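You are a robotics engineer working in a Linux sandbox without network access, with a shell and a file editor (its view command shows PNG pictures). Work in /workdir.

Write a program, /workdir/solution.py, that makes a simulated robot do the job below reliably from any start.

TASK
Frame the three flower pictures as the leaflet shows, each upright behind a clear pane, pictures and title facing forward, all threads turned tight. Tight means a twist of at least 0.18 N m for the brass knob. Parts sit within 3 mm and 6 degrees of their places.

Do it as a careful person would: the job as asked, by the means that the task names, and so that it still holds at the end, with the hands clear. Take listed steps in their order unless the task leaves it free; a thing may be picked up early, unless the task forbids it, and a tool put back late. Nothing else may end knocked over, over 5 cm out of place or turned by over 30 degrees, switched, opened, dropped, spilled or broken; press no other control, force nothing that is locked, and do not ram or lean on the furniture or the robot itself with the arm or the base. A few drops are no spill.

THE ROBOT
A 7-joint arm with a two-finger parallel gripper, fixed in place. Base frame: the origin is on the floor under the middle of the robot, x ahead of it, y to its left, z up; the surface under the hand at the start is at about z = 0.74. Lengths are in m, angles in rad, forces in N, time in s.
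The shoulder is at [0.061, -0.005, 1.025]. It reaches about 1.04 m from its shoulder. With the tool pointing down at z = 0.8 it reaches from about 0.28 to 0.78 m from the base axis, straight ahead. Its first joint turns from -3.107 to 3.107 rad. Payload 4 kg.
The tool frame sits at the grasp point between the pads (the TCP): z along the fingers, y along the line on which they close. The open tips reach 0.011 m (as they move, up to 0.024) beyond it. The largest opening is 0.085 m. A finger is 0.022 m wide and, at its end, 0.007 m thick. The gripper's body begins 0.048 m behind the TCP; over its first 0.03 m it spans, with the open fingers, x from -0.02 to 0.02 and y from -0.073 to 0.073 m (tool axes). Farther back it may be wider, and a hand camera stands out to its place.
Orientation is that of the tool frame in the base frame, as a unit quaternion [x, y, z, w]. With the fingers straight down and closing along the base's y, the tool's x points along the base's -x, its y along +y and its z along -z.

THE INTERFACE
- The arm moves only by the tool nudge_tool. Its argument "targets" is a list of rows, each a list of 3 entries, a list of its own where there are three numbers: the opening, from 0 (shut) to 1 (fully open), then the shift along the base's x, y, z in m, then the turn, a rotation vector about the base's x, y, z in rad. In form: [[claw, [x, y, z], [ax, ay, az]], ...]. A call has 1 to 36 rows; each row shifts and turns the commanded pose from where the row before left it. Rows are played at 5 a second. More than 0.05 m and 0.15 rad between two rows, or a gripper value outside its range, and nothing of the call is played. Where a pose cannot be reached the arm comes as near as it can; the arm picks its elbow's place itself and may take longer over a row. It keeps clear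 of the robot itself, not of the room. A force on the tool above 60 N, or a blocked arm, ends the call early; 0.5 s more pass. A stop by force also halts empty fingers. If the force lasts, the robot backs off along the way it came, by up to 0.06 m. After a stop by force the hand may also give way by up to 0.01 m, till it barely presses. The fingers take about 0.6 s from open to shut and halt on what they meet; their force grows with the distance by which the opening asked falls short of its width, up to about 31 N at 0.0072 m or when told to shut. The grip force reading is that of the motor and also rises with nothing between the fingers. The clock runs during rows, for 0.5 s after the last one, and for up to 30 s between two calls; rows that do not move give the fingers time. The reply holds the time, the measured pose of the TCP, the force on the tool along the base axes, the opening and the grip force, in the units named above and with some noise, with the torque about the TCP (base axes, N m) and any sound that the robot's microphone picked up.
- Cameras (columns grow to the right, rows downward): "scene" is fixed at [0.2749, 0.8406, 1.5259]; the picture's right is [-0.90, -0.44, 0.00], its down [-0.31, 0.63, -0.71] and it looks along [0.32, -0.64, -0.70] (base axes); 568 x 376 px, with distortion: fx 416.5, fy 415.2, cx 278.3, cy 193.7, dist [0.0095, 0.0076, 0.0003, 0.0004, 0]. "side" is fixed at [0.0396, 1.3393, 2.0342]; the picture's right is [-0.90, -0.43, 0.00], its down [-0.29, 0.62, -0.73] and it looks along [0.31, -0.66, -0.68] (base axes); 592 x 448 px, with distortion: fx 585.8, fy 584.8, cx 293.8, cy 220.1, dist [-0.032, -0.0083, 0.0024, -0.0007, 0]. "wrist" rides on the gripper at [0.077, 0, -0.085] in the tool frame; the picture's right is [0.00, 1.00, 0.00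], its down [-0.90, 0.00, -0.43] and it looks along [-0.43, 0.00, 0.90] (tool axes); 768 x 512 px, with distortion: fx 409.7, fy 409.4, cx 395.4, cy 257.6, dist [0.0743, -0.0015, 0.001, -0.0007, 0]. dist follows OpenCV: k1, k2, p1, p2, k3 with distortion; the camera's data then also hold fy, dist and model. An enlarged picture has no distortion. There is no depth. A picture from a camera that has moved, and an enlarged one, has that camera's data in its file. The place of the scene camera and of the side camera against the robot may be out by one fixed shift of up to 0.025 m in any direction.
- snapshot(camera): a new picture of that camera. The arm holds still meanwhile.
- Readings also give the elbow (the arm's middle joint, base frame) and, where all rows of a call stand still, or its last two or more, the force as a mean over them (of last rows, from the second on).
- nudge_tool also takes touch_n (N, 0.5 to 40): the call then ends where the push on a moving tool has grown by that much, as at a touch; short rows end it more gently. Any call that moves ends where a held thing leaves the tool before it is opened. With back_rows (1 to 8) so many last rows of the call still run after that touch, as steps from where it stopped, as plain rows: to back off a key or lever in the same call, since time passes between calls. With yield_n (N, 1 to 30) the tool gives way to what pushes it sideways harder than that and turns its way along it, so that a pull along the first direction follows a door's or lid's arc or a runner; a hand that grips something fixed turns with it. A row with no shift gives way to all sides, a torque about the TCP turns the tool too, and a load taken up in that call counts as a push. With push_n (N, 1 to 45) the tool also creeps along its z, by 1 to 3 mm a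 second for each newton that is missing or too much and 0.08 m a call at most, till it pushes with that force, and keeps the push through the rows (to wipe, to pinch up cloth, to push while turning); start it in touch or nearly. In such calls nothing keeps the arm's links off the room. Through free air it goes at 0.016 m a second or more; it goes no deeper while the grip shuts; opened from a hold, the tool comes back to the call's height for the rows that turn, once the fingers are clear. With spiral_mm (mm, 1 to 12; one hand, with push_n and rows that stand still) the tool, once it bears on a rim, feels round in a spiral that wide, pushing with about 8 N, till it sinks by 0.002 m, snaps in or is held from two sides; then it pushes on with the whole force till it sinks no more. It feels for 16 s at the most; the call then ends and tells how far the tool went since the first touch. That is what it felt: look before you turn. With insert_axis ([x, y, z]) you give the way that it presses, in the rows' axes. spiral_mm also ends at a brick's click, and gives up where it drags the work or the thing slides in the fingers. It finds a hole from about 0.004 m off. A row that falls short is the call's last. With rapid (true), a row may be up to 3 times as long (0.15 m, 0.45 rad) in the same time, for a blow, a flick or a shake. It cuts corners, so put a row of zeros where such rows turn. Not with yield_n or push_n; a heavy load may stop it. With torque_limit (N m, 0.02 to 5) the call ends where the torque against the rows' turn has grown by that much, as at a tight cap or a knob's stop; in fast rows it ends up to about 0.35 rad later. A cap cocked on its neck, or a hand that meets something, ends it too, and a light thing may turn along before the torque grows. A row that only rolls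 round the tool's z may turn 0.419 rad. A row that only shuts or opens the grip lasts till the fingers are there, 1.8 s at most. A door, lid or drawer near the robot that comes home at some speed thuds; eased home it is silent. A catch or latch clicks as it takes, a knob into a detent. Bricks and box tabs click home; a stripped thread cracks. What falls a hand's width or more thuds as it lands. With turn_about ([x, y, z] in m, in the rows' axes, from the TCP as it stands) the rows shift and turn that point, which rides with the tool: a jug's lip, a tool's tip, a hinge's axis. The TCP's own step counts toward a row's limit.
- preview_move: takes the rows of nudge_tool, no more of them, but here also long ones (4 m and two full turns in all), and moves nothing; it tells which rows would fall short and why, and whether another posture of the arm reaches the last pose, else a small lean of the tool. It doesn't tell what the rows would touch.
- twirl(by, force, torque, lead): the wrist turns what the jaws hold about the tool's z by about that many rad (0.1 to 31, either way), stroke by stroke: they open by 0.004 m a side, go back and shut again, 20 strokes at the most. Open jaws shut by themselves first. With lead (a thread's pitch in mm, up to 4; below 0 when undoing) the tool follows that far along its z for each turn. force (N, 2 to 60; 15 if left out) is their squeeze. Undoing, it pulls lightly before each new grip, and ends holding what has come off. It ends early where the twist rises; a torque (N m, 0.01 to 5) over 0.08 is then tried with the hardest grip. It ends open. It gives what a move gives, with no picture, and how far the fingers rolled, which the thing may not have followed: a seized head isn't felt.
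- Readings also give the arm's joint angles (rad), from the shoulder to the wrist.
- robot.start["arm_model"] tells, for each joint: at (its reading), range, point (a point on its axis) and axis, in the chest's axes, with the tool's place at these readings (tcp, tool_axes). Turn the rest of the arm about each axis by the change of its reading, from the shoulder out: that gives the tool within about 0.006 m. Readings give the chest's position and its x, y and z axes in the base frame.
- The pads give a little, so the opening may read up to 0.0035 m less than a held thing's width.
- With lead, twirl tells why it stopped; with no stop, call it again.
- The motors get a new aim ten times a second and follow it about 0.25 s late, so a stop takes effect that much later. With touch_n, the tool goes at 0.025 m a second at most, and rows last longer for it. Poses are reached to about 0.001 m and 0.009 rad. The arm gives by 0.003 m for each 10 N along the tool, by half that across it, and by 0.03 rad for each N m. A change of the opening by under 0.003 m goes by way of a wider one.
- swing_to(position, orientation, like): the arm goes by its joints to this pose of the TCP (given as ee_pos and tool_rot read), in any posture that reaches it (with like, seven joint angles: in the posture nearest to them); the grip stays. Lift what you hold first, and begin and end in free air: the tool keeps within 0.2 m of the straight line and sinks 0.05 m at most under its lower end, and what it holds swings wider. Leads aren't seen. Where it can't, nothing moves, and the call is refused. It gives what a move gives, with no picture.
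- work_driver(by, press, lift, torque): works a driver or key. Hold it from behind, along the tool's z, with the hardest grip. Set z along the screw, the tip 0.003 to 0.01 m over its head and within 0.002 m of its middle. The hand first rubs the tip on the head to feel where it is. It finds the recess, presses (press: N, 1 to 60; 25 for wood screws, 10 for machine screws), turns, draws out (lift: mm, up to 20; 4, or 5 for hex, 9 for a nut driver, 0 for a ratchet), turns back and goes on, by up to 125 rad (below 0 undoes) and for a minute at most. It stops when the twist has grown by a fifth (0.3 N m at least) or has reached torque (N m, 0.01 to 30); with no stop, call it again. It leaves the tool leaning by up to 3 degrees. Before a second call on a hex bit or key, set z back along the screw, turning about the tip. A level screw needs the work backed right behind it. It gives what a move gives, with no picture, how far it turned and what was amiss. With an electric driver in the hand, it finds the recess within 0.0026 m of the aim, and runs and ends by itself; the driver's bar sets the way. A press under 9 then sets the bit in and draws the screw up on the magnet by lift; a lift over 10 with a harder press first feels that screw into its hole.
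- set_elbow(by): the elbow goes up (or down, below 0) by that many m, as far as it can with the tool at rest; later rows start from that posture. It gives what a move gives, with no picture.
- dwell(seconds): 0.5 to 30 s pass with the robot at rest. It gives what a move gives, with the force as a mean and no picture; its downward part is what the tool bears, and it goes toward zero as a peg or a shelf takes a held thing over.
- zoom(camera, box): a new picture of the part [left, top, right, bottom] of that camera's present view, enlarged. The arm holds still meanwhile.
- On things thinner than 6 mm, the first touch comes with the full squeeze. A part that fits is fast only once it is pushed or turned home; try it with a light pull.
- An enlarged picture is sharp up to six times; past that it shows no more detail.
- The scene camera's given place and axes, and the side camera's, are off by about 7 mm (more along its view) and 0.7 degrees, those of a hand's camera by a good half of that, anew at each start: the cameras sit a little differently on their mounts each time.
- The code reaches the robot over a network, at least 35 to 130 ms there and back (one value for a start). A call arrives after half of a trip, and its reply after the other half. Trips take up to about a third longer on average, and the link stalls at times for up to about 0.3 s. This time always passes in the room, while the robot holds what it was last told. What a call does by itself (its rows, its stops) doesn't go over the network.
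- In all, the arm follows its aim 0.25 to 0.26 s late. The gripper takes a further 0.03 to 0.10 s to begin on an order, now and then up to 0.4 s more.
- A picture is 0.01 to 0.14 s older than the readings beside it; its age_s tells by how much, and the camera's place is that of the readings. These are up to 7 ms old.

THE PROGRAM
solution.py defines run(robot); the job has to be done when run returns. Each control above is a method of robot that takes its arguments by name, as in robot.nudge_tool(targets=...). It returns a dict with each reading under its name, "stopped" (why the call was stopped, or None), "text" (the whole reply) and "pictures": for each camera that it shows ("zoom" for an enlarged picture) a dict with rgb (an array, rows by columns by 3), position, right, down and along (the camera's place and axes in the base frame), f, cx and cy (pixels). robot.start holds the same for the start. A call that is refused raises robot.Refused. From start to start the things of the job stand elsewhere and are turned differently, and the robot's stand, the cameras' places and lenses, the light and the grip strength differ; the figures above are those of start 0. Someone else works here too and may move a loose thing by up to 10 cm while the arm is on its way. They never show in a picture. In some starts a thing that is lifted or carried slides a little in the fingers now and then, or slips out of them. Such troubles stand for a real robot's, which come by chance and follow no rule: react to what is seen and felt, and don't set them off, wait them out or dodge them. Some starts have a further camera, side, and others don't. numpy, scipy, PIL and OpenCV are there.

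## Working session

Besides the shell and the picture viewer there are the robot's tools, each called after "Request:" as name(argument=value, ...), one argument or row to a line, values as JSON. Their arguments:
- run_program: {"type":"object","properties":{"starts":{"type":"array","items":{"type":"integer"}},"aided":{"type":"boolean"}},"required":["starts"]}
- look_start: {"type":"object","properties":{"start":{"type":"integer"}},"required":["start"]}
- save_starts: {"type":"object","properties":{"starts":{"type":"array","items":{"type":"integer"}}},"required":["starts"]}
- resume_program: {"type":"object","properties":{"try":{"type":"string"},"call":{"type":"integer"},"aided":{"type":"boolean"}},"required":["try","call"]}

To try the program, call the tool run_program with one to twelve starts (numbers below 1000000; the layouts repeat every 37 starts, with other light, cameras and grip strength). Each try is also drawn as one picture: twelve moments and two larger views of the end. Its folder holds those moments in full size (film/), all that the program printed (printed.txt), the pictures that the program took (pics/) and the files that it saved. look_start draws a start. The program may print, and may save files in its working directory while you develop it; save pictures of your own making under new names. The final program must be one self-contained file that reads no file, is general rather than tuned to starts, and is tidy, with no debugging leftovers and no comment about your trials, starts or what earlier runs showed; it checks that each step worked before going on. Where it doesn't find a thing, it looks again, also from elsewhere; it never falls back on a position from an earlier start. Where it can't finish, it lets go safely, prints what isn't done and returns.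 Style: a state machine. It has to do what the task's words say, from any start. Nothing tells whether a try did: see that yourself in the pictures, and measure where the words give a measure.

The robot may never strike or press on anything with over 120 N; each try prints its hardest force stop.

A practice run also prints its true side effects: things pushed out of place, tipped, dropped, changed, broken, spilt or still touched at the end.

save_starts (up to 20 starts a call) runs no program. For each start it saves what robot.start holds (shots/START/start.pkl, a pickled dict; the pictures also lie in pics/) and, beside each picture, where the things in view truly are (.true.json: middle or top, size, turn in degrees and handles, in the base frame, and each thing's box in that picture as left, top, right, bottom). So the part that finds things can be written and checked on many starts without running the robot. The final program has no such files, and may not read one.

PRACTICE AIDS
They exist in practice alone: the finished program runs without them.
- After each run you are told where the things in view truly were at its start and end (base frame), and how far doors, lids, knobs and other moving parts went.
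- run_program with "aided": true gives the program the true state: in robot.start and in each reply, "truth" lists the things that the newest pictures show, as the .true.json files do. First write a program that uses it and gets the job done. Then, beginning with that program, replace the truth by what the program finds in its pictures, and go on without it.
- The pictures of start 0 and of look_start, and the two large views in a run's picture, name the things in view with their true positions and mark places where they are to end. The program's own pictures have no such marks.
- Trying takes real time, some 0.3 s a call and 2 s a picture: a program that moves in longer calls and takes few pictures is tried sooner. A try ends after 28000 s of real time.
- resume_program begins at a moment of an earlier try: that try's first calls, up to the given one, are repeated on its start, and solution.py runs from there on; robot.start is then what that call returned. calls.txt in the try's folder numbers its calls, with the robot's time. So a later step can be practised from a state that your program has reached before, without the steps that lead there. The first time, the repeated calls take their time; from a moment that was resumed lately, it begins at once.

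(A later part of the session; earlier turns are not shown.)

```bash
cd /workdir && sed -n 311,610p src/g_job.py
```

```text
        return self.transfer.part.kind.solid.at(self.held)

    def hanging_free(self, tool, least):
        """The pose, at least so far above this one, at which the held part hangs free."""
        obstacles = self.room.obstacles(self.transfer.part)
        poses = [shifted(tool, rise * Z) for rise in np.arange(least, 0.2, 0.004)]
        return next((above for above in poses if self.load.at(above).clear_of(obstacles, 0.008)), poses[0])

    def lift(self, tool):
        """Raises the held part by feel. One that does not come is let go."""
        arm, t = self.arm, self.transfer
        if arm.feel(tool, 8) and self.holding():
            arm.grip(t.grasp.opening)
            self.foot_in_doubt = True
            raise Setback(f"the {t.part.kind.name} is stuck")
        self.check_hold()

    # Setting it in.

    def carry(self):
        t, room = self.transfer, self.room
        tool, self.misses, self.aside = t.target @ inverse(self.held), 0, np.zeros(3)
        self.troubles.append(tool)
        self.arm.travel(self.hanging_free(tool, t.entry + 0.02), room.obstacles(t.part), self.load, then=[shifted(tool, t.fall * Z)])
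        if t.place and t.place not in room.tried:
            room.tried.append(t.place)
        return self.align

    def align(self):
        """Sees how the part sits in the fingers now, and brings it right over its opening."""
        arm, t = self.arm, self.transfer
        self.check_hold()
        held = self.seen_in_hand()
        if held is not self.held:
            self.held, t.grasp = held, replace(t.grasp, tool=inverse(held))
            planner = Planner(arm, self.room, t.part, grasps=[t.grasp])
            falls = planner.endings(t.place)[2] if t.place else [0.0] * planner.has_room(t.target, 0)
            if len(falls) == 0:
                raise Setback(f"the {t.part.kind.name} has slid too far in the fingers")
            t.fall = falls[0]
            arm.move(self.above(t.entry + 0.022), step=0.02)
        for stops in ((0.011, 0.005), (0.0035,), (0.0025,)):
            if arm.close_in(self.above(t.entry), Z, stops, self.end):
                return self.try_again
            note("over", *self.miss())
            if np.linalg.norm(self.offset()[:2]) < 0.0008:
                break
        return self.insert

    def seen_in_hand(self):
        """The held part's pose in the tool frame: the one known, unless the wrist camera clearly shows another."""
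        arm, view = self.arm, self.arm.look()
        held, share = self.fit_held(view)
        if share > CLEARLY_SEEN and not self.misses and not self.differs(held):
            return self.held
        arm.move(shifted(arm.pose, self.room.foot[:3, :3] @ (-0.008, 0.008, 0.008)))
        view = arm.look().joined(view)
        held, share = self.fit_held(view)
        if share < CLEARLY_SEEN or self.misses:
            sideways = (-0.006, 0, 0.006) if self.transfer.part.kind is POST else (0,)
            slides = itertools.product(sideways, [0], (0.006, 0, -0.006, -0.012), [0], np.linspace(-0.24, 0.24, 7), [0])
            other, better = max((self.fit_held(view, slide) for slide in slides), key=lambda fit: fit[1])
            note("held?", better, off(self.held, other, self.held @ pose(self.transfer.part.kind.lower_end)))
            if better > share + (0.1 if self.misses else 0.2):
                held, share = other, better
        return held if share > (SEEN if self.misses else 0.7) and self.differs(held) else self.held

    def fit_held(self, view, slide=None):
        """Fits the held part, which may have given way to its weight: it sinks between the pads or pivots on them."""
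        kind, up = self.transfer.part.kind, unit(self.held[:3, 2] * (1, 0, 1))
        pads = pose(0.015 * Z, np.column_stack([np.cross(Y, up), Y, up]))
        start = pads @ twist(np.zeros(6) if slide is None else slide) @ inverse(pads) @ self.held
        spread = [0.003 if kind is POST else 0.0006, 0.0004, 0.003, 0.004, 0.02 if kind.stands else 0.04, 0.005]
        seen, share = fit_outline(kind, view.tool @ start, [view], spread, [0.004, 0.003, 0.002, 0.001, 0.001],
                                  self.room.blockers(self.transfer.part), view.tool @ pads)
        note("held", len(view.layers), share, "end", off(view.tool @ self.held, seen, view.tool @ self.held @ pose(kind.lower_end)), self.arm.opening) if slide is None else 0
        return inverse(view.tool) @ seen, share

    def differs(self, held):
        """Whether the held part's pose in the tool frame differs enough from the known one to matter."""
        change = inverse(self.held) @ held
        shift = apply(change, self.transfer.part.kind.lower_end) - self.transfer.part.kind.lower_end
        return np.linalg.norm(shift * (1, 1, 0.5)) > (0.001 if self.misses else 0.002) or np.hypot(*change[:2, 2]) > 0.035

    @property
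    def end(self):
        """The held part's lower end in the tool frame."""
        return apply(self.held, self.transfer.part.kind.lower_end)

    def above(self, height):
        """The tool's pose with the held part so far above its target."""
        return shifted(self.transfer.target, self.aside + height * Z) @ inverse(self.held)

    def offset(self):
        return apply(self.arm.pose, self.end) - apply(self.above(0), self.end)

    def lower(self, height, force, step):
        """Lowers the held part by feel to this height above its target; tells whether it met something."""
        met = self.arm.feel(self.above(height), force, step, self.end)
        note("lower", height, met, *self.miss())
        self.check_hold()
        return met

    def miss(self):
        return (self.offset() @ self.room.foot[:3, :3] * 1e3).round(1), (turn_between(self.above(0), self.arm.pose) * 1e3).round(), self.arm.reply["wrist_force"], self.arm.reply["torque"]

    def insert(self):
        """Lowers the part; the height at which it meets something tells whether it went in."""
        t = self.transfer
        if t.part.kind is KNOB and t.place:
            met = self.lower(0.0, 3, 0.0015)
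            return self.start_thread if met and (self.misses or self.offset()[2] < t.entry - 0.0017) else self.try_again
        if t.part.kind is RAIL and t.place:
            return self.work_in
        if t.entry < 0.02:
            self.lower(-0.003, 4, 0.0015)
            return self.release if self.offset()[2] < (t.entry / 2 or 0.009) else self.try_again
        if self.lower(t.entry - 0.008, 5, 0.002):
            return self.try_again
        if self.lower(t.fall or 0.007, 10, 0.005):
            return self.release if self.offset()[2] < max(t.entry / 2, 0.016) else self.try_again
        if not t.fall:
            self.lower(-0.003, 5, 0.0015)
        return self.release

    def work_in(self):
        """Lowers the rail. Where it bears on the tips or the shoulders of the rods, the hand feels round till it sinks."""
        arm, height = self.arm, np.inf
        self.lower(-0.003, 5, 0.002)
        while 0.005 < self.offset()[2] < height - 0.002:
            height = self.offset()[2]
            arm.play([arm.row()] * 2, push_n=6, spiral_mm=3.5 if height > 0.019 else 2, insert_axis=[0, 0, -1])
            note("spiral", *self.miss(), arm.reply["stopped"])
            if self.offset()[2] < height - 0.002:
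                self.aside = self.aside + self.offset() * (1, 1, 0)
            self.lower(-0.003, 5, 0.002)
        return self.release if self.offset()[2] < 0.019 else self.try_again

    def try_again(self):
        """Lifts the part off the rim that it met, and aims a little to the side."""
        t = self.transfer
        self.foot_in_doubt |= t.place is not None
        self.lift(self.above(max(t.entry + 0.02, self.offset()[2] + 0.01)))
        if self.misses + 1 == len(DITHER):
            raise Setback(f"the {t.part.kind.name} does not go in")
        self.misses += 1
        along, across = np.array(DITHER[self.misses]) * (3 if t.part.kind is RAIL else 1)
        closing = self.arm.pose[:3, 1]
        self.aside = along * np.cross(Z, closing) + across * closing
        return self.align

    def release(self):
        arm, t = self.arm, self.transfer
        arm.grip(t.grasp.opening)
        t.part.pose, t.part.place, self.held = t.target, t.place, None
        arm.move(backed(arm.pose, STANDOFF), step=0.025)
        return self.verify

    def verify(self):
        """Sees whether the part sits where it was put, and whether the foot has stayed."""
        room, t, view = self.room, self.transfer, self.arm.look()
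        seen, share = room.fit_upright(t.part.kind, t.target, [view], t.part)
        foot, foot_share = room.fit_foot([view])
        note("put", share, off(t.target, seen), "foot", foot_share, off(room.foot, foot), room.slide_to(foot))
        self.foot_in_doubt |= t.place is not None and (room.slide_to(foot) > 0.0015 or foot_share < 0.4)
        if share < 0.5 or distance(seen, t.target) > 0.003:
            self.lose(t.part)
            raise Setback(f"the {t.part.kind.name} is not where it was put")
        if t.part.unread:
            self.lose(t.part)
        self.troubles.pop()
        return self.choose

    # Turning a knob.

    def start_thread(self):
        """Gives the knob its first turn and tries whether the thread has taken it."""
        arm, t = self.arm, self.transfer
        self.thread, before = Thread(arm, t.target, THREAD_START), arm.wrist_angle
        self.thread.turn_down()
        if self.thread.has_taken():
            t.part.pose, t.part.place, self.held = t.target, t.place, None
            return self.screw
        arm.roll(arm.wrist_angle - before)
        arm.grip(0.0)
        return self.try_again

    def screw(self):
        """One long stroke with a light grip, which cannot harm the thread."""
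        self.thread.wind_back(Thread.SWEEP)
        stopped = self.thread.turn_down()
        return self.tighten if stopped or self.thread.height < -0.0004 else self.screw

    def tighten(self):
        """One short stroke with the hardest grip. Where the pads slip early, each further stroke gains a little."""
        twists = self.thread.twists
        twists.append(self.thread.tighten())
        if twists[-1] < 0.08 and len(twists) < MOST_STROKES:
            return self.screw
        if max(twists) < FIRM and sum(twist > TIGHT for twist in twists) < 3 and len(twists) < MOST_STROKES:
            return self.tighten
        if max(twists) < TIGHT:
            self.faults.append(f"a knob took a twist of {max(twists):.2f} N m only")
        self.tight.append(self.transfer.place)
        return self.release

    def reach_for_knob(self):
        """Comes back to a knob that sits on its rod and is not tight yet."""
        arm, room, place = self.arm, self.room, self.open_places()[0]
        part, target = next(part for part in room.parts if part.place is place), room.target(place)
        indices = Planner(arm, room, part, self.troubles).endings(place)[0]
        if len(indices) == 0:
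            raise Setback("there is no way to reach the knob")
        grasp = KNOB.grasps[indices[0]]
        self.transfer, arm.claw = Transfer(part, pose(), grasp, target, place, 0.0, 0.0), grasp.opening
        tool = shifted(target, 0.003 * Z) @ grasp.tool
        self.troubles.append(tool)
        arm.travel(backed(tool, STANDOFF), room.obstacles(), then=[tool])
        seen, share = room.fit_upright(KNOB, shifted(target, 0.003 * Z), [arm.look()], part)
        height = np.clip(seen[2, 3] - target[2, 3], 0, 0.006) if share > SEEN else 0.003
        self.take(shifted(target, height * Z) @ grasp.tool)
        self.thread = Thread(arm, target, height)
        return self.screw

    # When a step has failed.

    def recover(self):
        """Puts down what is held, or gets the hand clear and looks again."""
        arm, t = self.arm, self.transfer
        if self.room is None or self.room.tint is None:
            return self.locate
        if self.held is not None and self.holding():
            return self.park
        if self.held is not None:
            t.part.pose, self.held = arm.pose @ self.held, None
            self.room.tumbled.add(t.part.kind)
            self.lose(*self.room.loose_near(t.part))
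        self.foot_in_doubt |= arm.wary
        self.clear_hand()
        return self.choose

    def park(self):
        """Makes a free spot the held part's target."""
        t = self.transfer
        self.lift(self.hanging_free(self.arm.pose, 0.01))
        spot = Planner(self.arm, self.room, t.part, self.troubles, [replace(t.grasp, tool=inverse(self.held))]).parking()
        if spot is None:
            raise Setback(f"there is no room for the {t.part.kind.name}")
        t.target, t.place, t.fall = spot, None, 0.0
        return self.carry

    def clear_hand(self):
        """Opens the fingers if they are shut and takes the hand up out of the things."""
        arm = self.arm
        if arm.claw < arm.opening - 0.0005:
            arm.grip(min(FULL_OPENING, arm.opening + 0.016))
        if not hand(arm.opening).at(arm.pose).clear_of(self.room.obstacles(), 0.02):
            arm.play(arm.rows([backed(arm.pose, 0.05)]), touch_n=15)
        lowest = hand(arm.opening).at(arm.pose).corners()[..., 2].min() - self.room.board[2, 3]
        if lowest < 0.14:
            arm.play(arm.rows([shifted(arm.pose, (0.14 - lowest) * Z)]), touch_n=15)

    # The end.

    def inspect(self):
        """Looks at the finished frame from the front, with the hand well clear of it."""
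        room = self.room
        views = self.look_at(room.foot, FRAME_LOOKS)
        for part in room.parts:
            if part.kind in FRONTS:
                match, turned = room.front(part.kind, part.pose, views)
                note("inspect", part.kind.name, match)
                good = match > 0.5 and angle(turned, part.pose) < 1
            else:
                seen, share = room.fit_upright(part.kind, part.pose, views, part)
                note("inspect", part.kind.name, share, off(part.pose, seen))
                good = part.kind is PANE or share > 0.4 and distance(seen, part.pose) < 0.003
            if not good:
                self.faults.append(f"the {part.kind.name} is not seen in its place")
        print("The frame is built" + (f", but {' and '.join(self.faults)}." if self.faults else "."))
        return None

    def give_up(self):
        """Sets down what is still held, lets go and tells what is left."""
        arm, room = self.arm, self.room
        if self.held is not None and self.holding():
            arm.play(arm.rows([shifted(arm.pose, (room.board[2, 3] - arm.pose[2, 3]) * Z)]), touch_n=4)
        if room:
            self.clear_hand()
        print(f"Stopped: {self.reason}. Not done:", ", ".join(place.kind.name for place in (self.open_places() if room else PLACES)))
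        return None


def run(robot):
    Job(robot).run()
```

```bash
cd /workdir && cat build.py dev/truth.py dev/harness.py dev/run2.py dev/drops.py dev/lib.py show.sh dev/ed.py; ls; free -m; nproc
```

```text
import glob,sys
s=''.join(open(f).read() for f in sorted(glob.glob('/workdir/src/*.py')))
for a in sys.argv[1:]:
    s+='\n'+(open(a).read() if a.endswith('.py') else a)+'\n'
open('/workdir/solution.py','w').write(s.rstrip()+'\n')
KINDS={'grooved post':POST,'fern picture':FERN,'rose picture':ROSE,'poppy picture':POPPY,'acrylic pane':PANE,'top rail':RAIL,'brass knob':KNOB,'title plate':PLATE}
def true_fixture(T):
    t=[x for x in T if x['name']=='title plate'][0]
    F=turn(Z,t['yaw']+90); F[:3,3]=np.array(t['centre'])+F[:3,:3]@[.18,-.1,-.011]; return F
def true_parts(T,F):
    out=[]
    for t in T:
        if t['name'] not in KINDS: continue
        k=KINDS[t['name']]; R=turn(Z,t['yaw']+90)
        if t['tilt']:
            s=1
            if k is RAIL: s=np.sign(apply(inverse(F),np.array(t['centre']))[0])*np.sign(R[:3,0]@F[:3,0])
            R=R@turn(Y,s*t['tilt'])
        out.append(Part(k,pose(t['centre'],R[:3,:3])))
    return out
# ---- dev harness (not part of the final program)
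import pickle, io, time, traceback
np.set_printoptions(precision=3, suppress=True, linewidth=220)
def off(a, b, frame=None):
    f = a if frame is None else frame
    c = inverse(f) @ b @ inverse(a) @ f
    if frame is not None and distance(frame, a) > 0.13: c[:3, 3] = (b[:3, 3] - a[:3, 3]) @ f[:3, :3]
    return "[" + " ".join(f"{v:.1f}" for v in c[:3, 3] * 1e3) + " | " + " ".join(f"{v:.0f}" for v in turn_between(pose(), c) * 1e3) + "]"
SPY = None; QUIET = 0
def note(*a):
    print(f"#{SPY.n} t{SPY.t:.0f}" if SPY else "", *[f"{v:.3f}" if isinstance(v, float) else str(v).replace("\n", " | ") for v in a], file=SPY.file if SPY else None, flush=True) if not QUIET else 0
class Spy:
    def __init__(s, robot, n=0):
        s.r, s.n, s.t, s.log, s.Refused, s.start, s.truth = robot, n, 0, [], robot.Refused, robot.start, robot.start.get('truth')
        s.file = open('notes.txt', 'w')
    def __getattr__(s, name):
        def call(**kw):
            s.n += 1
            try: r = getattr(s.r, name)(**kw)
            except s.Refused as e:
                note('REFUSED', name, str(e)[:150]); s.n -= 1; raise
            s.t = r.get('time', s.t)
            if r.get('pictures') and r.get('truth'): s.truth = r['truth']
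            s.log.append((s.n, name, kw, {k: v for k, v in r.items() if k != 'pictures'}))
            if name == 'preview_move' and 'fall short' in r['text']: note('PREVIEW', r['text'][:200])
            for l in r['text'].split('\n'):
                if any(w in l for w in ('sound', 'heard', 'crack', 'click', 'thud', 'microphone')): note('SOUND', l)
            if name == 'set_elbow': note('ELBOW', r['elbow'], r['joint angles'], r['ee_pos'], r['text'][:100])
            return r
        return call
NAMED = {'POST': POST, 'PANE': PANE, 'PLATE': PLATE, 'RAIL': RAIL, 'KNOB': KNOB, **{f'PIC{i}': p for i, p in enumerate((FERN, ROSE, POPPY))}, **{f'PL{i}': p for i, p in enumerate(PLACES)}}
def dumps(x):
    f = io.BytesIO(); p = pickle.Pickler(f)
    def pid(o):
        if isinstance(o, Spy): return 'robot'
        if isinstance(o, type) and o.__name__ in globals() and globals()[o.__name__] is o and o.__module__ == Job.__module__: return 'class ' + o.__name__
        return next((k for k, v in NAMED.items() if v is o), None)
    p.persistent_id = pid; p.dump(x); return f.getvalue()
def loads(b, robot=None):
    u = pickle.Unpickler(io.BytesIO(b))
    u.persistent_load = lambda k: robot if k == 'robot' else globals()[k[6:]] if k.startswith('class ') else NAMED[k]
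    return u.load()
LOUD=0
def true_report(job):
    T=SPY.start.get('truth')
    if not T: return
    F=true_fixture(T); r=job.room; note('board err',off(F,r.board)); tp=true_parts(T,F)
    for p in r.parts:
        q=min((q for q in tp if q.kind is p.kind),key=lambda q:distance(q.pose,p.pose),default=None)
        if q is None or distance(q.pose,p.pose)>.002: note('   ERR',p.kind.name,q and ((p.pose[:3,3]-q.pose[:3,3])@F[:3,:3]*1e3).round(1))
def run(robot):
    global SPY
    SPY = Spy(robot); job = Job(SPY); saved = {}; state = job.locate; first = True; t0=time.time()
    if globals().get('ONLY'): keep=[PLACES[i] for i in ONLY]
    try:
        while state:
            name = state.__name__
            if SPY.t > globals().get('LIMIT', 1700): note('TIME LIMIT'); break
            if name == 'choose' and first:
                first = False; true_report(job)
                if globals().get('SURVEY_ONLY'): break
                if globals().get('ONLY'):
                    Room.missing=(lambda all_: lambda s: Counter(p.kind for p in all_) - globals().get('SKIPPED', Counter()) - Counter(p.kind for p in s.parts))(list(PLACES)); PLACES[:] = keep
                    if 10 not in ONLY or 11 not in ONLY: globals()['early_transfer']=lambda *a: None
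            views, job.views, lv, job.arm.last_view = job.views, [], job.arm.last_view, None
            saved[SPY.n] = (name, dumps(job.__dict__)); job.views, job.arm.last_view = views, lv
            if name not in ('screw','grasp','insert','align','release','verify','approach'): note('==', name, f'real {time.time()-t0:.0f}')
            try: state = state()
            except (Setback, robot.Refused) as e:
                note('SETBACK in', name, e)
                if job.held is not None or name in ('grasp',): SPY.snapshot(camera='scene')
                state = job.after(e)
    except Exception:
        print(traceback.format_exc())
    job.views = []; job.arm.last_view = None
    saved[SPY.n] = ('end', dumps(job.__dict__))
    pickle.dump(dict(saved=saved, log=SPY.log), open('dev.pkl', 'wb'))
# dev only: lets each sheet go once on its way, to practise the recovery
MOST_VIEWS, MOST_EFFORTS = 17, 14
DROPPED, SKIPPED, ALL_PLACES = [], Counter(), list(PLACES)
Room.missing = lambda s: Counter(p.kind for p in ALL_PLACES) - SKIPPED - Counter(p.kind for p in s.parts)
_carry, _give_up, _go = Job.carry, Job.give_up, Arm.go
INJECT = [None]
def carry(self):
    t = self.transfer; first = self.open_places()[0]
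    if t.part.kind.stands and first not in DROPPED and ALL_PLACES.index(first) in globals().get('DROPS', range(14)):
        DROPPED.append(first); INJECT[0] = np.random.default_rng(int(abs(self.arm.pose[0, 3]) * 1e7)).uniform()
    try: return _carry(self)
    finally: INJECT[0] = None
def go(self, poses, step=0.045):
    if INJECT[0] is None: return _go(self, poses, step)
    rows = self.rows(poses, step); k = int(INJECT[0] * len(rows)); INJECT[0] = None
    wide = min(1.0, (self.opening + 0.007) / FULL_OPENING)
    rows = rows[:k] + [[wide, *r[1:]] for r in (rows[k:] + [self.row()] * 3)[:3]]
    self.play(rows); self.grip(0.0); note('INJECTED DROP', k, self.pose[:3, 3], self.opening)
    raise Setback('the held thing left the tool')
def give_up(self):
    if self.room is None or self.held is not None: return _give_up(self)
    kind = next(iter(self.room.missing()), self.open_places()[0].kind if self.open_places() else None)
    place = next((p for p in self.open_places() if p.kind is kind), None)
    note('SKIP', kind and kind.name, self.reason)
    if place is None: return _give_up(self)
    PLACES.remove(place); SKIPPED[kind] += 1; self.efforts = 0; self.focus = None; self.room.doubtful = []
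    odd = [p for p in self.room.loose(kind) if not p.in_stand]
    self.room.parts = [p for p in self.room.parts if p not in odd]
    self.clear_hand()
    return self.choose
Job.carry, Job.give_up, Arm.go = carry, give_up, go
import glob,sys,json,os,pickle,time
for f in sorted(glob.glob('/workdir/src/*.py')): exec(compile(open(f).read(),f,'exec'))
np.set_printoptions(precision=3,suppress=True,linewidth=200)
def shot(s):
    st=pickle.load(open(f'/workdir/shots/{s}/start.pkl','rb'))
    T={}
    for c in ('scene','side','wrist'):
        p=f'/workdir/shots/{s}/pics/000_{c}.true.json'
        if os.path.exists(p):
            for x in json.load(open(p))['things']: T[(x['name'],tuple(x['centre']))]=x
    return st,list(T.values())
exec(open('/workdir/dev/truth.py').read())
exec(open('/workdir/dev/harness.py').read())
def runlog(run):
    d=pickle.load(open(f'/workdir/runs/{run}/dev.pkl','rb')); return d
def tool_of(r): return pose(r['ee_pos'],Rotation.from_quat(r['tool_rot']).as_matrix())
def runviews(run,mount,cam='wrist'):
    """call number -> View"""
    d=runlog(run); fs=sorted((f for f in glob.glob(f'/workdir/runs/{run}/pics/*_{cam}.json') if not os.path.basename(f).startswith('000')),key=lambda f:int(os.path.basename(f).split('_')[0]))
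    calls=[c for c in d['log'] if (c[1]=='snapshot' and c[2]['camera']==cam) or (cam=='zoom' and c[1]=='zoom')]; out={}
    for f,c in zip(fs[len(fs)-len(calls):],calls):
        j=json.load(open(f)); j['rgb']=cv2.imread(f[:-4]+'png')[...,::-1].copy(); r=[x[3] for x in d['log'] if x[0]<c[0] and 'ee_pos' in x[3]][-1]; t=tool_of(r)
        out[c[0]]=View(j,mount,float(np.clip(r['opening'],0,.085))); out[c[0]].ee=t; out[c[0]].reply=r; out[c[0]].truth=c[3].get('truth')
    if cam=='wrist':
        b=np.median([v.ee[:3,3]-(v.given@inverse(CAMERA))[:3,3] for v in out.values()],axis=0)
        for v in out.values(): v.given=shifted(v.given,b)
    return out
def state(run,n):
    s=runlog(run)['saved']; k=max(k for k in s if k<=n); return loads(s[k][1])
def draw(v,sh,F,sc=1,others=NO_BOXES,im=None,col=(0,255,0)):
    if im is None: im=cv2.resize(v.rgb,None,fx=sc,fy=sc,interpolation=cv2.INTER_CUBIC)
    for u in visible_outline(v,sh.outline,F,others+v.hand+sh.solid.grown(-.0004).at(F))[1]: cv2.circle(im,tuple(np.round(((u+.5)*sc-.5)*16).astype(int)),14,col,-1,cv2.LINE_AA,4)
    return im
def save(im,f='/workdir/pics/m.png'): cv2.imwrite(f,np.ascontiguousarray(im[...,::-1]))
def grid(ims,cols):
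    ims=list(ims)+[np.zeros_like(ims[0])]*(-len(ims)%cols); return np.vstack([np.hstack(ims[i:i+cols]) for i in range(0,len(ims),cols)])

def cviews(s,mount):
    S=pickle.load(open(f'/workdir/dev/C{s}.pkl','rb')); vs=[View(S[k],mount,0.0) for k in 'abcdef']
    o=np.median([S[k]['p']-v.tool[:3,3] for k,v in zip('abcdef',vs)],axis=0)
    vs.append(View(S['start']['wrist'],mount,.085))
    for v in vs: v.given=shifted(v.given,o)
    return pose(S['O'],S['Y']),S['truth'],vs

def endstate(run):
    s=runlog(run)['saved']; return loads(s[max(s)][1])
def survey_set(run):
    S=endstate(run); V=runviews(run,S['arm'].mount); T=shot(int(run.split('start')[1]))[1]; r=S['room']
    return S,r,list(V.values()),true_parts(T,r.board)
LOUD=0
#!/bin/bash
awk -v a=${2:-0} -v b=${3:-99999} '{n=substr($1,2)+0} n>=a && n<=b' runs/$1/notes.txt | grep -E "SETBACK|INJECTED|SKIP|plan |fallen|front |put |LIMIT|placed|seen " | sed -E 's/array//g; s/  +/ /g; s/\[ /[/g; s/ \]/]/g; s/ foot .*//; s/ fall .*//; s/ picture//g; s/(fallen [a-z ]+\[\([^)]*\)[^)]*\)).*/\1/; s/ t[0-9]+ / /' | awk '{k=$0; sub(/^#[0-9]+ /,"",k); s=substr(k,1,28); c[s]++; if (c[s]<=3 || s ~ /INJ|SKIP|plan/) print}' | cut -c1-${4:-150}
def sub(f,a,b):
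    f='/workdir/'+f; s=open(f).read(); assert s.count(a)==1,(f,s.count(a),a[:80]); open(f,'w').write(s.replace(a,b))
def between(f,a,b,new):
    f='/workdir/'+f; s=open(f).read(); assert s.count(a)==1,(f,s.count(a),a); i=s.index(a); j=s.index(b,i+1) if b else len(s); open(f,'w').write(s[:i]+new+s[j:])
build.py
dev
old
pics
runs
shots
show.sh
solution.py
src
start0
t1.py
t10.py
t11.py
t12.py
t13.py
t14.py
t15.py
t16.py
t17.py
t18.py
t19.py
t2.py
t20.py
t21.py
t22.py
t23.py
t24.py
t25.py
t26.py
t27.py
t28.py
t29.py
t3.py
t30.py
t31.py
t32.py
t33.py
t34.py
t35.py
t36.py
t37.py
t38.py
t39.py
t4.py
t40.py
t41.py
t42.py
t43.py
t44.py
t45.py
t46.py
t47.py
t48.py
t49.py
t5.py
t50.py
t51.py
t52.py
t6.py
t7.py
t8.py
t9.py
               total        used        free      shared  buff/cache   available
Mem:            3987         416        3249          13         584        3570
Swap:              0           0           0
2
```

```bash
cd /workdir && ls runs | sed 's/_start.*//' | sort | uniq -c | tr '\n' ' '; echo; for f in runs/01[4-9]_*/notes.txt runs/02*/notes.txt; do awk -v f=$f '/ plan /{k=$0; sub(/.* plan +/,"",k); kind=substr(k,1,6); match($0,/tilt [-0-9a-z]+/); tilt=substr($0,RSTART,RLENGTH)} / held 2 /{h=$5; e=$0; sub(/.*end /,"",e)} /held\?/{ if (kind !~ /post|knob|top/ && $4>h+0.1) print substr(f,6,12), $1, kind, tilt, "was", h, e, "->", $4, $5,$6,$7,$8,$9,$10,$11}' $f; done | head -60; cat t48.py
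```

```text
      1 002       1 003       1 004       1 005       4 006       1 007       1 008       1 009       1 010       1 011       1 012       8 013       3 014       8 015       2 016       2 017       3 018      10 019      12 020      10 021 
014_start16/ #306 pane [ tilt 25 was   -> 0.747 [-0.1 0.1 0.5 | -0 1 -1]
015_start1/n #258 pane [ tilt 15 was   -> 0.940 [-1.9 0.0 6.4 | -0 9 0]
015_start19/ #234 pane [ tilt 25 was   -> 0.760 [7.0 -0.0 0.8 | 1 -209 -1]
015_start19/ #240 pane [ tilt 25 was   -> 0.808 [-7.4 0.7 -0.5 | -1 207 -5]
015_start19/ #246 pane [ tilt 25 was   -> 0.675 [-2.9 -0.0 14.1 | -0 -212 1]
015_start19/ #252 pane [ tilt 25 was   -> 0.786 [6.4 -0.0 5.4 | -0 -220 0]
015_start19/ #258 pane [ tilt 25 was   -> 0.816 [-7.3 0.1 -4.4 | 1 221 -1]
015_start5/n #149 rose p tilt 60 was   -> 0.905 [-4.7 0.1 5.5 | -1 -20 0]
015_start5/n #199 pane [ tilt 25 was   -> 0.952 [0.4 -0.3 1.0 | -0 2 3]
019_start8/n #223 fern p tilt 60 was 0.115 [-0.4 0.0 -1.6 | 0 2 -0] 0.081 -> 0.985 [7.4 -0.0 -2.2 | -0 -65 -0]
019_start8/n #268 poppy  tilt 25 was 0.750 [1.8 -0.0 2.6 | 0 -20 0] 0.081 -> 0.916 [0.7 0.0 -5.0 | -0 -2 -0]
021_start0/n #566 pane [ tilt 55 was 0.326 [-0.2 0.0 1.5 | -0 4 -1] 0.081 -> 0.813 [29.9 -0.0 14.9 | 0 -262 -3]
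021_start0/n #676 title  tilt 45 was 0.565 [0.5 0.0 0.8 | -0 1 0] 0.070 -> 1.000 [1.8 -0.0 6.0 | -0 -74 1]
021_start1/n #514 pane [ tilt 60 was 0.370 [-0.8 0.3 1.7 | 1 7 1] 0.081 -> 0.547 [-2.1 -0.1 4.2 | -0 20 0]
021_start1/n #522 pane [ tilt 60 was 0.390 [-0.7 0.3 1.5 | 1 7 1] 0.081 -> 0.544 [6.8 0.0 5.0 | 0 -67 1]
021_start1/n #529 pane [ tilt 60 was 0.373 [-0.8 0.4 1.3 | 1 8 1] 0.081 -> 0.533 [-2.3 -0.2 4.4 | -1 22 -0]
021_start1/n #536 pane [ tilt 60 was 0.411 [-0.8 0.3 1.6 | 1 8 1] 0.081 -> 0.564 [-2.1 -0.2 4.5 | -1 20 0]
021_start1/n #557 pane [ tilt 60 was 0.426 [0.5 0.0 -0.9 | 0 -6 1] 0.081 -> 0.537 [17.0 -0.0 5.8 | -0 -172 -0]
021_start1/n #564 pane [ tilt 60 was 0.409 [0.3 0.0 -1.1 | 0 -4 0] 0.081 -> 0.552 [17.0 -0.0 5.9 | -0 -172 0]
021_start1/n #573 pane [ tilt 60 was 0.498 [0.0 -0.0 -0.5 | 0 -1 0] 0.081 -> 0.628 [-9.2 0.1 -5.9 | 0 94 1]
021_start1/n #743 pane [ tilt 75 was 0.534 [0.4 -0.1 2.6 | -1 -1 -0] 0.081 -> 0.809 [0.2 -0.1 0.4 | -0 3 -0]
021_start1/n #757 pane [ tilt 75 was 0.733 [0.3 -0.1 4.3 | -1 2 0] 0.081 -> 0.876 [0.2 -0.1 0.5 | -0 3 -1]
021_start1/n #913 pane [ tilt 10 was 0.281 [-4.8 0.0 -0.4 | 0 47 -0] 0.081 -> 0.962 [-0.5 -0.0 -4.1 | 0 2 -1]
021_start13/ #599 pane [ tilt 20 was 0.417 [2.2 -0.0 -1.4 | 0 -23 1] 0.081 -> 0.939 [-0.1 0.0 -0.2 | 0 2 1]
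021_start13/ #615 pane [ tilt 20 was 0.443 [2.1 -0.1 -1.4 | 0 -22 1] 0.081 -> 0.916 [-0.3 0.0 -0.0 | 0 5 1]
021_start13/ #705 pane [ tilt 70 was 0.856 [0.8 -0.1 0.7 | -0 -4 -1] 0.081 -> 0.964 [-0.4 -0.1 -0.6 | -0 14 -0]
021_start5/n #226 fern p tilt -120 was 0.227 [-0.3 -0.1 0.9 | -0 23 1] 0.081 -> 0.822 [0.3 0.1 -0.8 | -2 -10 0]
exec(open('dev/lib.py').read())
# laden rises in all logged runs
import glob
for f in sorted(glob.glob('runs/0[12][189]_*/dev.pkl')):
    run=f.split('/')[1]
    if run[:3] not in ('019','021'): continue
    d=runlog(run); ks=sorted(d['saved']); n=0; hi=[]
    for k,k2 in zip(ks,ks[1:]):
        if d['saved'][k][0]!='carry': continue
        n+=1; calls=[c for c in d['log'] if k<c[0]<=k2]
        top=max([c[3]['ee_pos'][2] for c in calls if 'ee_pos' in c[3]],default=0)
        if any(c[1]=='swing_to' for c in calls) or top>1.1:
            S=loads(d['saved'][k][1]); arm,t,room=S['arm'],S['transfer'],S['room']
            job=Job.__new__(Job); job.__dict__.update(S); tool=t.target@inverse(job.held); goal=job.hanging_free(tool,t.entry+.02)
            print(run,k,t.part.kind.name,'tilt',t.grasp.tilt,'joints',arm.joints.round(2),'previews',sum(c[1]=='preview_move' for c in calls))
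            for j in arm.postures(goal):
                w=arm.way(goal,j,arm.body(job.load),room.obstacles(t.part))
                print('     goal',j.round(2),None if w is None else arm.winding([*w,tool]).round(2))
    print(run,'carries',n)
```

```bash
cd /workdir && for f in runs/01[4-9]_*/notes.txt runs/02*/notes.txt; do awk -v f=$f '/ plan /{k=$0; sub(/.* plan +/,"",k); kind=substr(k,1,6); match($0,/tilt [-0-9a-z]+/); tilt=substr($0,RSTART,RLENGTH)} / held 2 /{ if (kind !~ /post|knob|top/) {e=$0; sub(/.*end \[/,"",e); split(e,a,/[ \]]/); if ($5>0.7 && (a[1]^2+a[2]^2+a[3]^2/4>4)) print substr(f,6,12), $1, kind, tilt, $5, e}}' $f; done | head -70; cat runs/019_start4/printed.txt | tail -5
```

```text
019_start10/ #309 fern p tilt 60 0.976 0.3 -0.1 -4.7 | -0 1 -0] 0.081
019_start8/n #268 poppy  tilt 25 0.750 1.8 -0.0 2.6 | 0 -20 0] 0.081
021_start1/n #657 pane [ tilt 30 0.854 2.1 -0.1 -4.6 | -1 -15 0] 0.081
021_start1/n #757 pane [ tilt 75 0.733 0.3 -0.1 4.3 | -1 2 0] 0.081
Stopped: not found: knob. Not done: knob, knob, title plate
```

```bash
cd /workdir && cp -r src old/src_021 && timeout 500 python t48.py 2>&1 | cut -c1-150 | tail -70
```

```text
     goal [-2.05  1.23  0.    2.28  1.77 -1.49  0.36] [2.43 1.29 0.66 2.42 1.47 1.11 3.47]
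     goal [-2.05  1.23  0.    2.28 -1.37  1.49 -2.78] [1.47 1.51 0.84 2.3  1.46 2.33 2.62]
019_start1 carries 12
019_start10 49 post tilt 75 joints [-0.08  0.71  0.35  1.73 -0.16  0.98  0.49] previews 1
     goal [ 1.1   0.65  0.    1.96 -1.29 -1.11  0.53] [1.93 1.59 1.51 2.02 0.36 1.14 1.56]
     goal [ 1.1   0.65  0.    1.96  1.85  1.11 -2.61] [1.9  1.65 1.46 1.98 0.64 1.1  1.93]
019_start10 139 post tilt 80 joints [ 0.32  0.71  0.61  1.83 -0.44  0.92  0.51] previews 1
     goal [ 0.98  0.77  0.    2.26 -1.   -1.34  0.1 ] [1.82 1.44 1.44 2.32 0.63 1.08 0.99]
     goal [ 0.98  0.77  0.    2.26  2.14  1.34 -3.04] [1.83 1.59 1.52 2.33 0.43 1.   1.3 ]
019_start10 164 post tilt 90 joints [ 0.26  0.65  0.71  1.99 -0.63  0.73  0.84] previews 1
     goal [-1.17  1.22  0.    2.23  1.69 -1.54  0.3 ] [1.74 1.35 1.03 2.38 1.55 0.92 3.4 ]
     goal [-1.17  1.22  0.    2.23 -1.46  1.54 -2.84] [0.61 1.48 0.96 2.26 1.6  2.36 2.78]
019_start10 186 post tilt 90 joints [ 0.09  0.56 -0.11  1.99  0.1   0.59 -0.09] previews 2
     goal [ 1.15  1.21  0.    2.17 -1.93 -1.49 -0.22] [2.08 1.96 1.4  2.36 0.38 0.66 1.69]
     goal [1.15 1.21 0.   2.17 1.22 1.49 2.92] [0.69 1.4  0.61 2.18 1.36 2.1  2.73]
019_start10 carries 19
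019_start19 67 post tilt 80 joints [ 0.04  0.66 -0.15  1.79  0.09  0.87 -0.24] previews 1
     goal [ 1.11  0.81  0.    1.97 -1.2  -1.25  0.33] [1.92 1.61 1.49 2.03 0.33 0.95 1.35]
     goal [ 1.11  0.81  0.    1.97  1.94  1.25 -2.81] [1.36 1.07 0.38 2.08 1.99 1.11 3.15]
019_start19 92 post tilt 80 joints [ 0.11  0.64  0.13  1.82 -0.1   0.86  0.08] previews 1
     goal [ 0.99  0.76  0.    2.25 -1.01 -1.33  0.11] [1.86 1.52 1.43 2.33 0.49 0.91 1.16]
     goal [ 0.99  0.76  0.    2.25  2.13  1.33 -3.03] [1.88 1.97 1.75 2.26 1.34 1.12 2.4 ]
019_start19 carries 30
019_start3 43 post tilt 75 joints [ 0.36  0.91  0.47  1.32 -0.38  1.27  0.16] previews 1
     goal [ 0.97  0.75  0.    1.6  -1.33 -0.96  0.8 ] [1.67 1.47 1.44 1.7  0.74 1.32 0.76]
     goal [ 0.97  0.75  0.    1.6   1.82  0.96 -2.34] [1.63 1.52 1.36 1.71 0.33 1.24 1.27]
019_start3 carries 16
019_start4 84 post tilt 80 joints [ 0.03  0.74 -0.16  1.62  0.1   0.96 -0.22] previews 1
     goal [ 1.01  0.84  0.    1.89 -1.11 -1.2   0.37] [1.79 1.58 1.43 1.95 0.48 1.04 1.15]
     goal [ 1.01  0.84  0.    1.89  2.03  1.2  -2.77] [1.33 1.1  0.52 2.   2.07 1.   3.16]
019_start4 335 top rail tilt 55 joints [-0.31  1.29 -1.06  1.9   1.18  0.05  0.27] previews 1
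     goal [-0.02  0.8   0.    1.4  -1.05  1.24  2.12] None
     goal [-0.02  0.8   0.    1.4   2.1  -1.24 -1.02] [0.67 1.19 1.02 2.17 2.49 1.01 1.25]
019_start4 carries 12
019_start6 55 post tilt 75 joints [-0.    0.69  0.31  1.78 -0.15  0.96  0.38] previews 1
     goal [ 1.15  0.71  0.    1.8  -1.38 -1.11  0.65] [1.92 1.58 1.46 1.86 0.32 1.13 1.6 ]
     goal [ 1.15  0.71  0.    1.8   1.76  1.11 -2.5 ] [1.9  1.61 1.39 1.97 0.63 0.95 1.99]
019_start6 carries 7
019_start7 97 post tilt 75 joints [ 0.15  0.71 -0.16  1.7   0.04  0.99 -0.31] previews 1
     goal [ 1.    0.92  0.    1.87 -1.11 -1.14  0.32] [1.72 1.55 1.25 1.91 0.7  1.02 0.9 ]
     goal [ 1.    0.92  0.    1.87  2.03  1.14 -2.82] [1.37 1.2  0.59 2.   2.07 1.01 3.23]
019_start7 150 post tilt 80 joints [ 0.48  0.84  0.78  1.65 -0.6   1.11  0.5 ] previews 1
     goal [ 1.39  1.02  0.    2.11 -1.39 -1.39  0.01] [2.24 1.71 1.31 2.25 1.43 1.13 0.5 ]
     goal [ 1.39  1.02  0.    2.11  1.75  1.39 -3.13] [2.23 1.72 1.51 2.13 0.59 1.33 1.26]
019_start7 carries 10
019_start8 41 post tilt 75 joints [ 0.28  0.79  0.77  1.79 -0.48  1.06  0.69] previews 1
     goal [ 1.15  0.71  0.    1.8  -1.38 -1.11  0.65] [1.93 1.59 1.57 1.84 0.81 1.19 0.87]
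     goal [ 1.15  0.71  0.    1.8   1.76  1.11 -2.5 ] [1.9  1.61 1.53 1.81 0.64 1.21 1.04]
019_start8 carries 17
019_start9 85 post tilt 75 joints [-0.16  0.69  0.08  1.73  0.01  0.98  0.22] previews 1
     goal [ 0.93  0.89  0.    2.01 -1.   -1.18  0.2 ] [1.73 1.62 1.36 2.09 0.35 1.14 1.33]
     goal [ 0.93  0.89  0.    2.01  2.14  1.18 -2.94] [1.3  1.18 0.74 2.04 2.21 1.17 3.39]
019_start9 carries 19
021_start0 carries 15
021_start1 68 post tilt 75 joints [-1.    0.6   0.19  1.97 -0.01  0.83  0.39] previews 0
     goal [ 0.39  0.73  0.    2.   -1.32 -1.17  0.42] [1.23 1.77 1.52 2.05 1.15 1.05 2.53]
     goal [ 0.39  0.73  0.    2.    1.83  1.17 -2.72] [0.99 1.29 0.91 2.01 1.85 1.01 3.35]
021_start1 907 pane tilt 10 joints [-0.26  0.81 -0.12  0.69 -0.01  1.79  2.52] previews 1
     goal [ 0.04  1.02  0.    0.68  0.14  1.32 -0.85] None
     goal [ 0.04  1.02  0.    0.68 -3.01 -1.32  2.29] [0.47 1.18 1.11 1.01 2.04 1.77 2.52]
021_start1 carries 25
021_start13 carries 14
021_start14 150 post tilt 90 joints [-0.08  0.62  0.01  1.84 -0.01  0.68  0.1 ] previews 1
     goal [-0.65  1.18  0.    1.92  0.91 -1.55 -0.03] [1.44 1.78 1.3  2.06 0.89 0.85 0.95]
     goal [-0.65  1.18  0.    1.92 -2.23  1.55  3.11] [0.94 1.28 0.58 1.96 2.17 1.39 3.37]
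021_start14 198 fern picture tilt 60 joints [ 1.09  1.04 -0.25  1.22  1.5   1.13 -2.1 ] previews 1
     goal [ 0.84  0.49  0.    1.81 -1.55 -0.7   1.03] [1.08 1.01 0.96 1.97 2.09 1.2  2.64]
     goal [ 0.84  0.49  0.    1.81  1.59  0.7  -2.11] [1.08 1.02 0.25 1.93 2.04 1.13 2.64]
021_start14 carries 8
021_start2 carries 9
```

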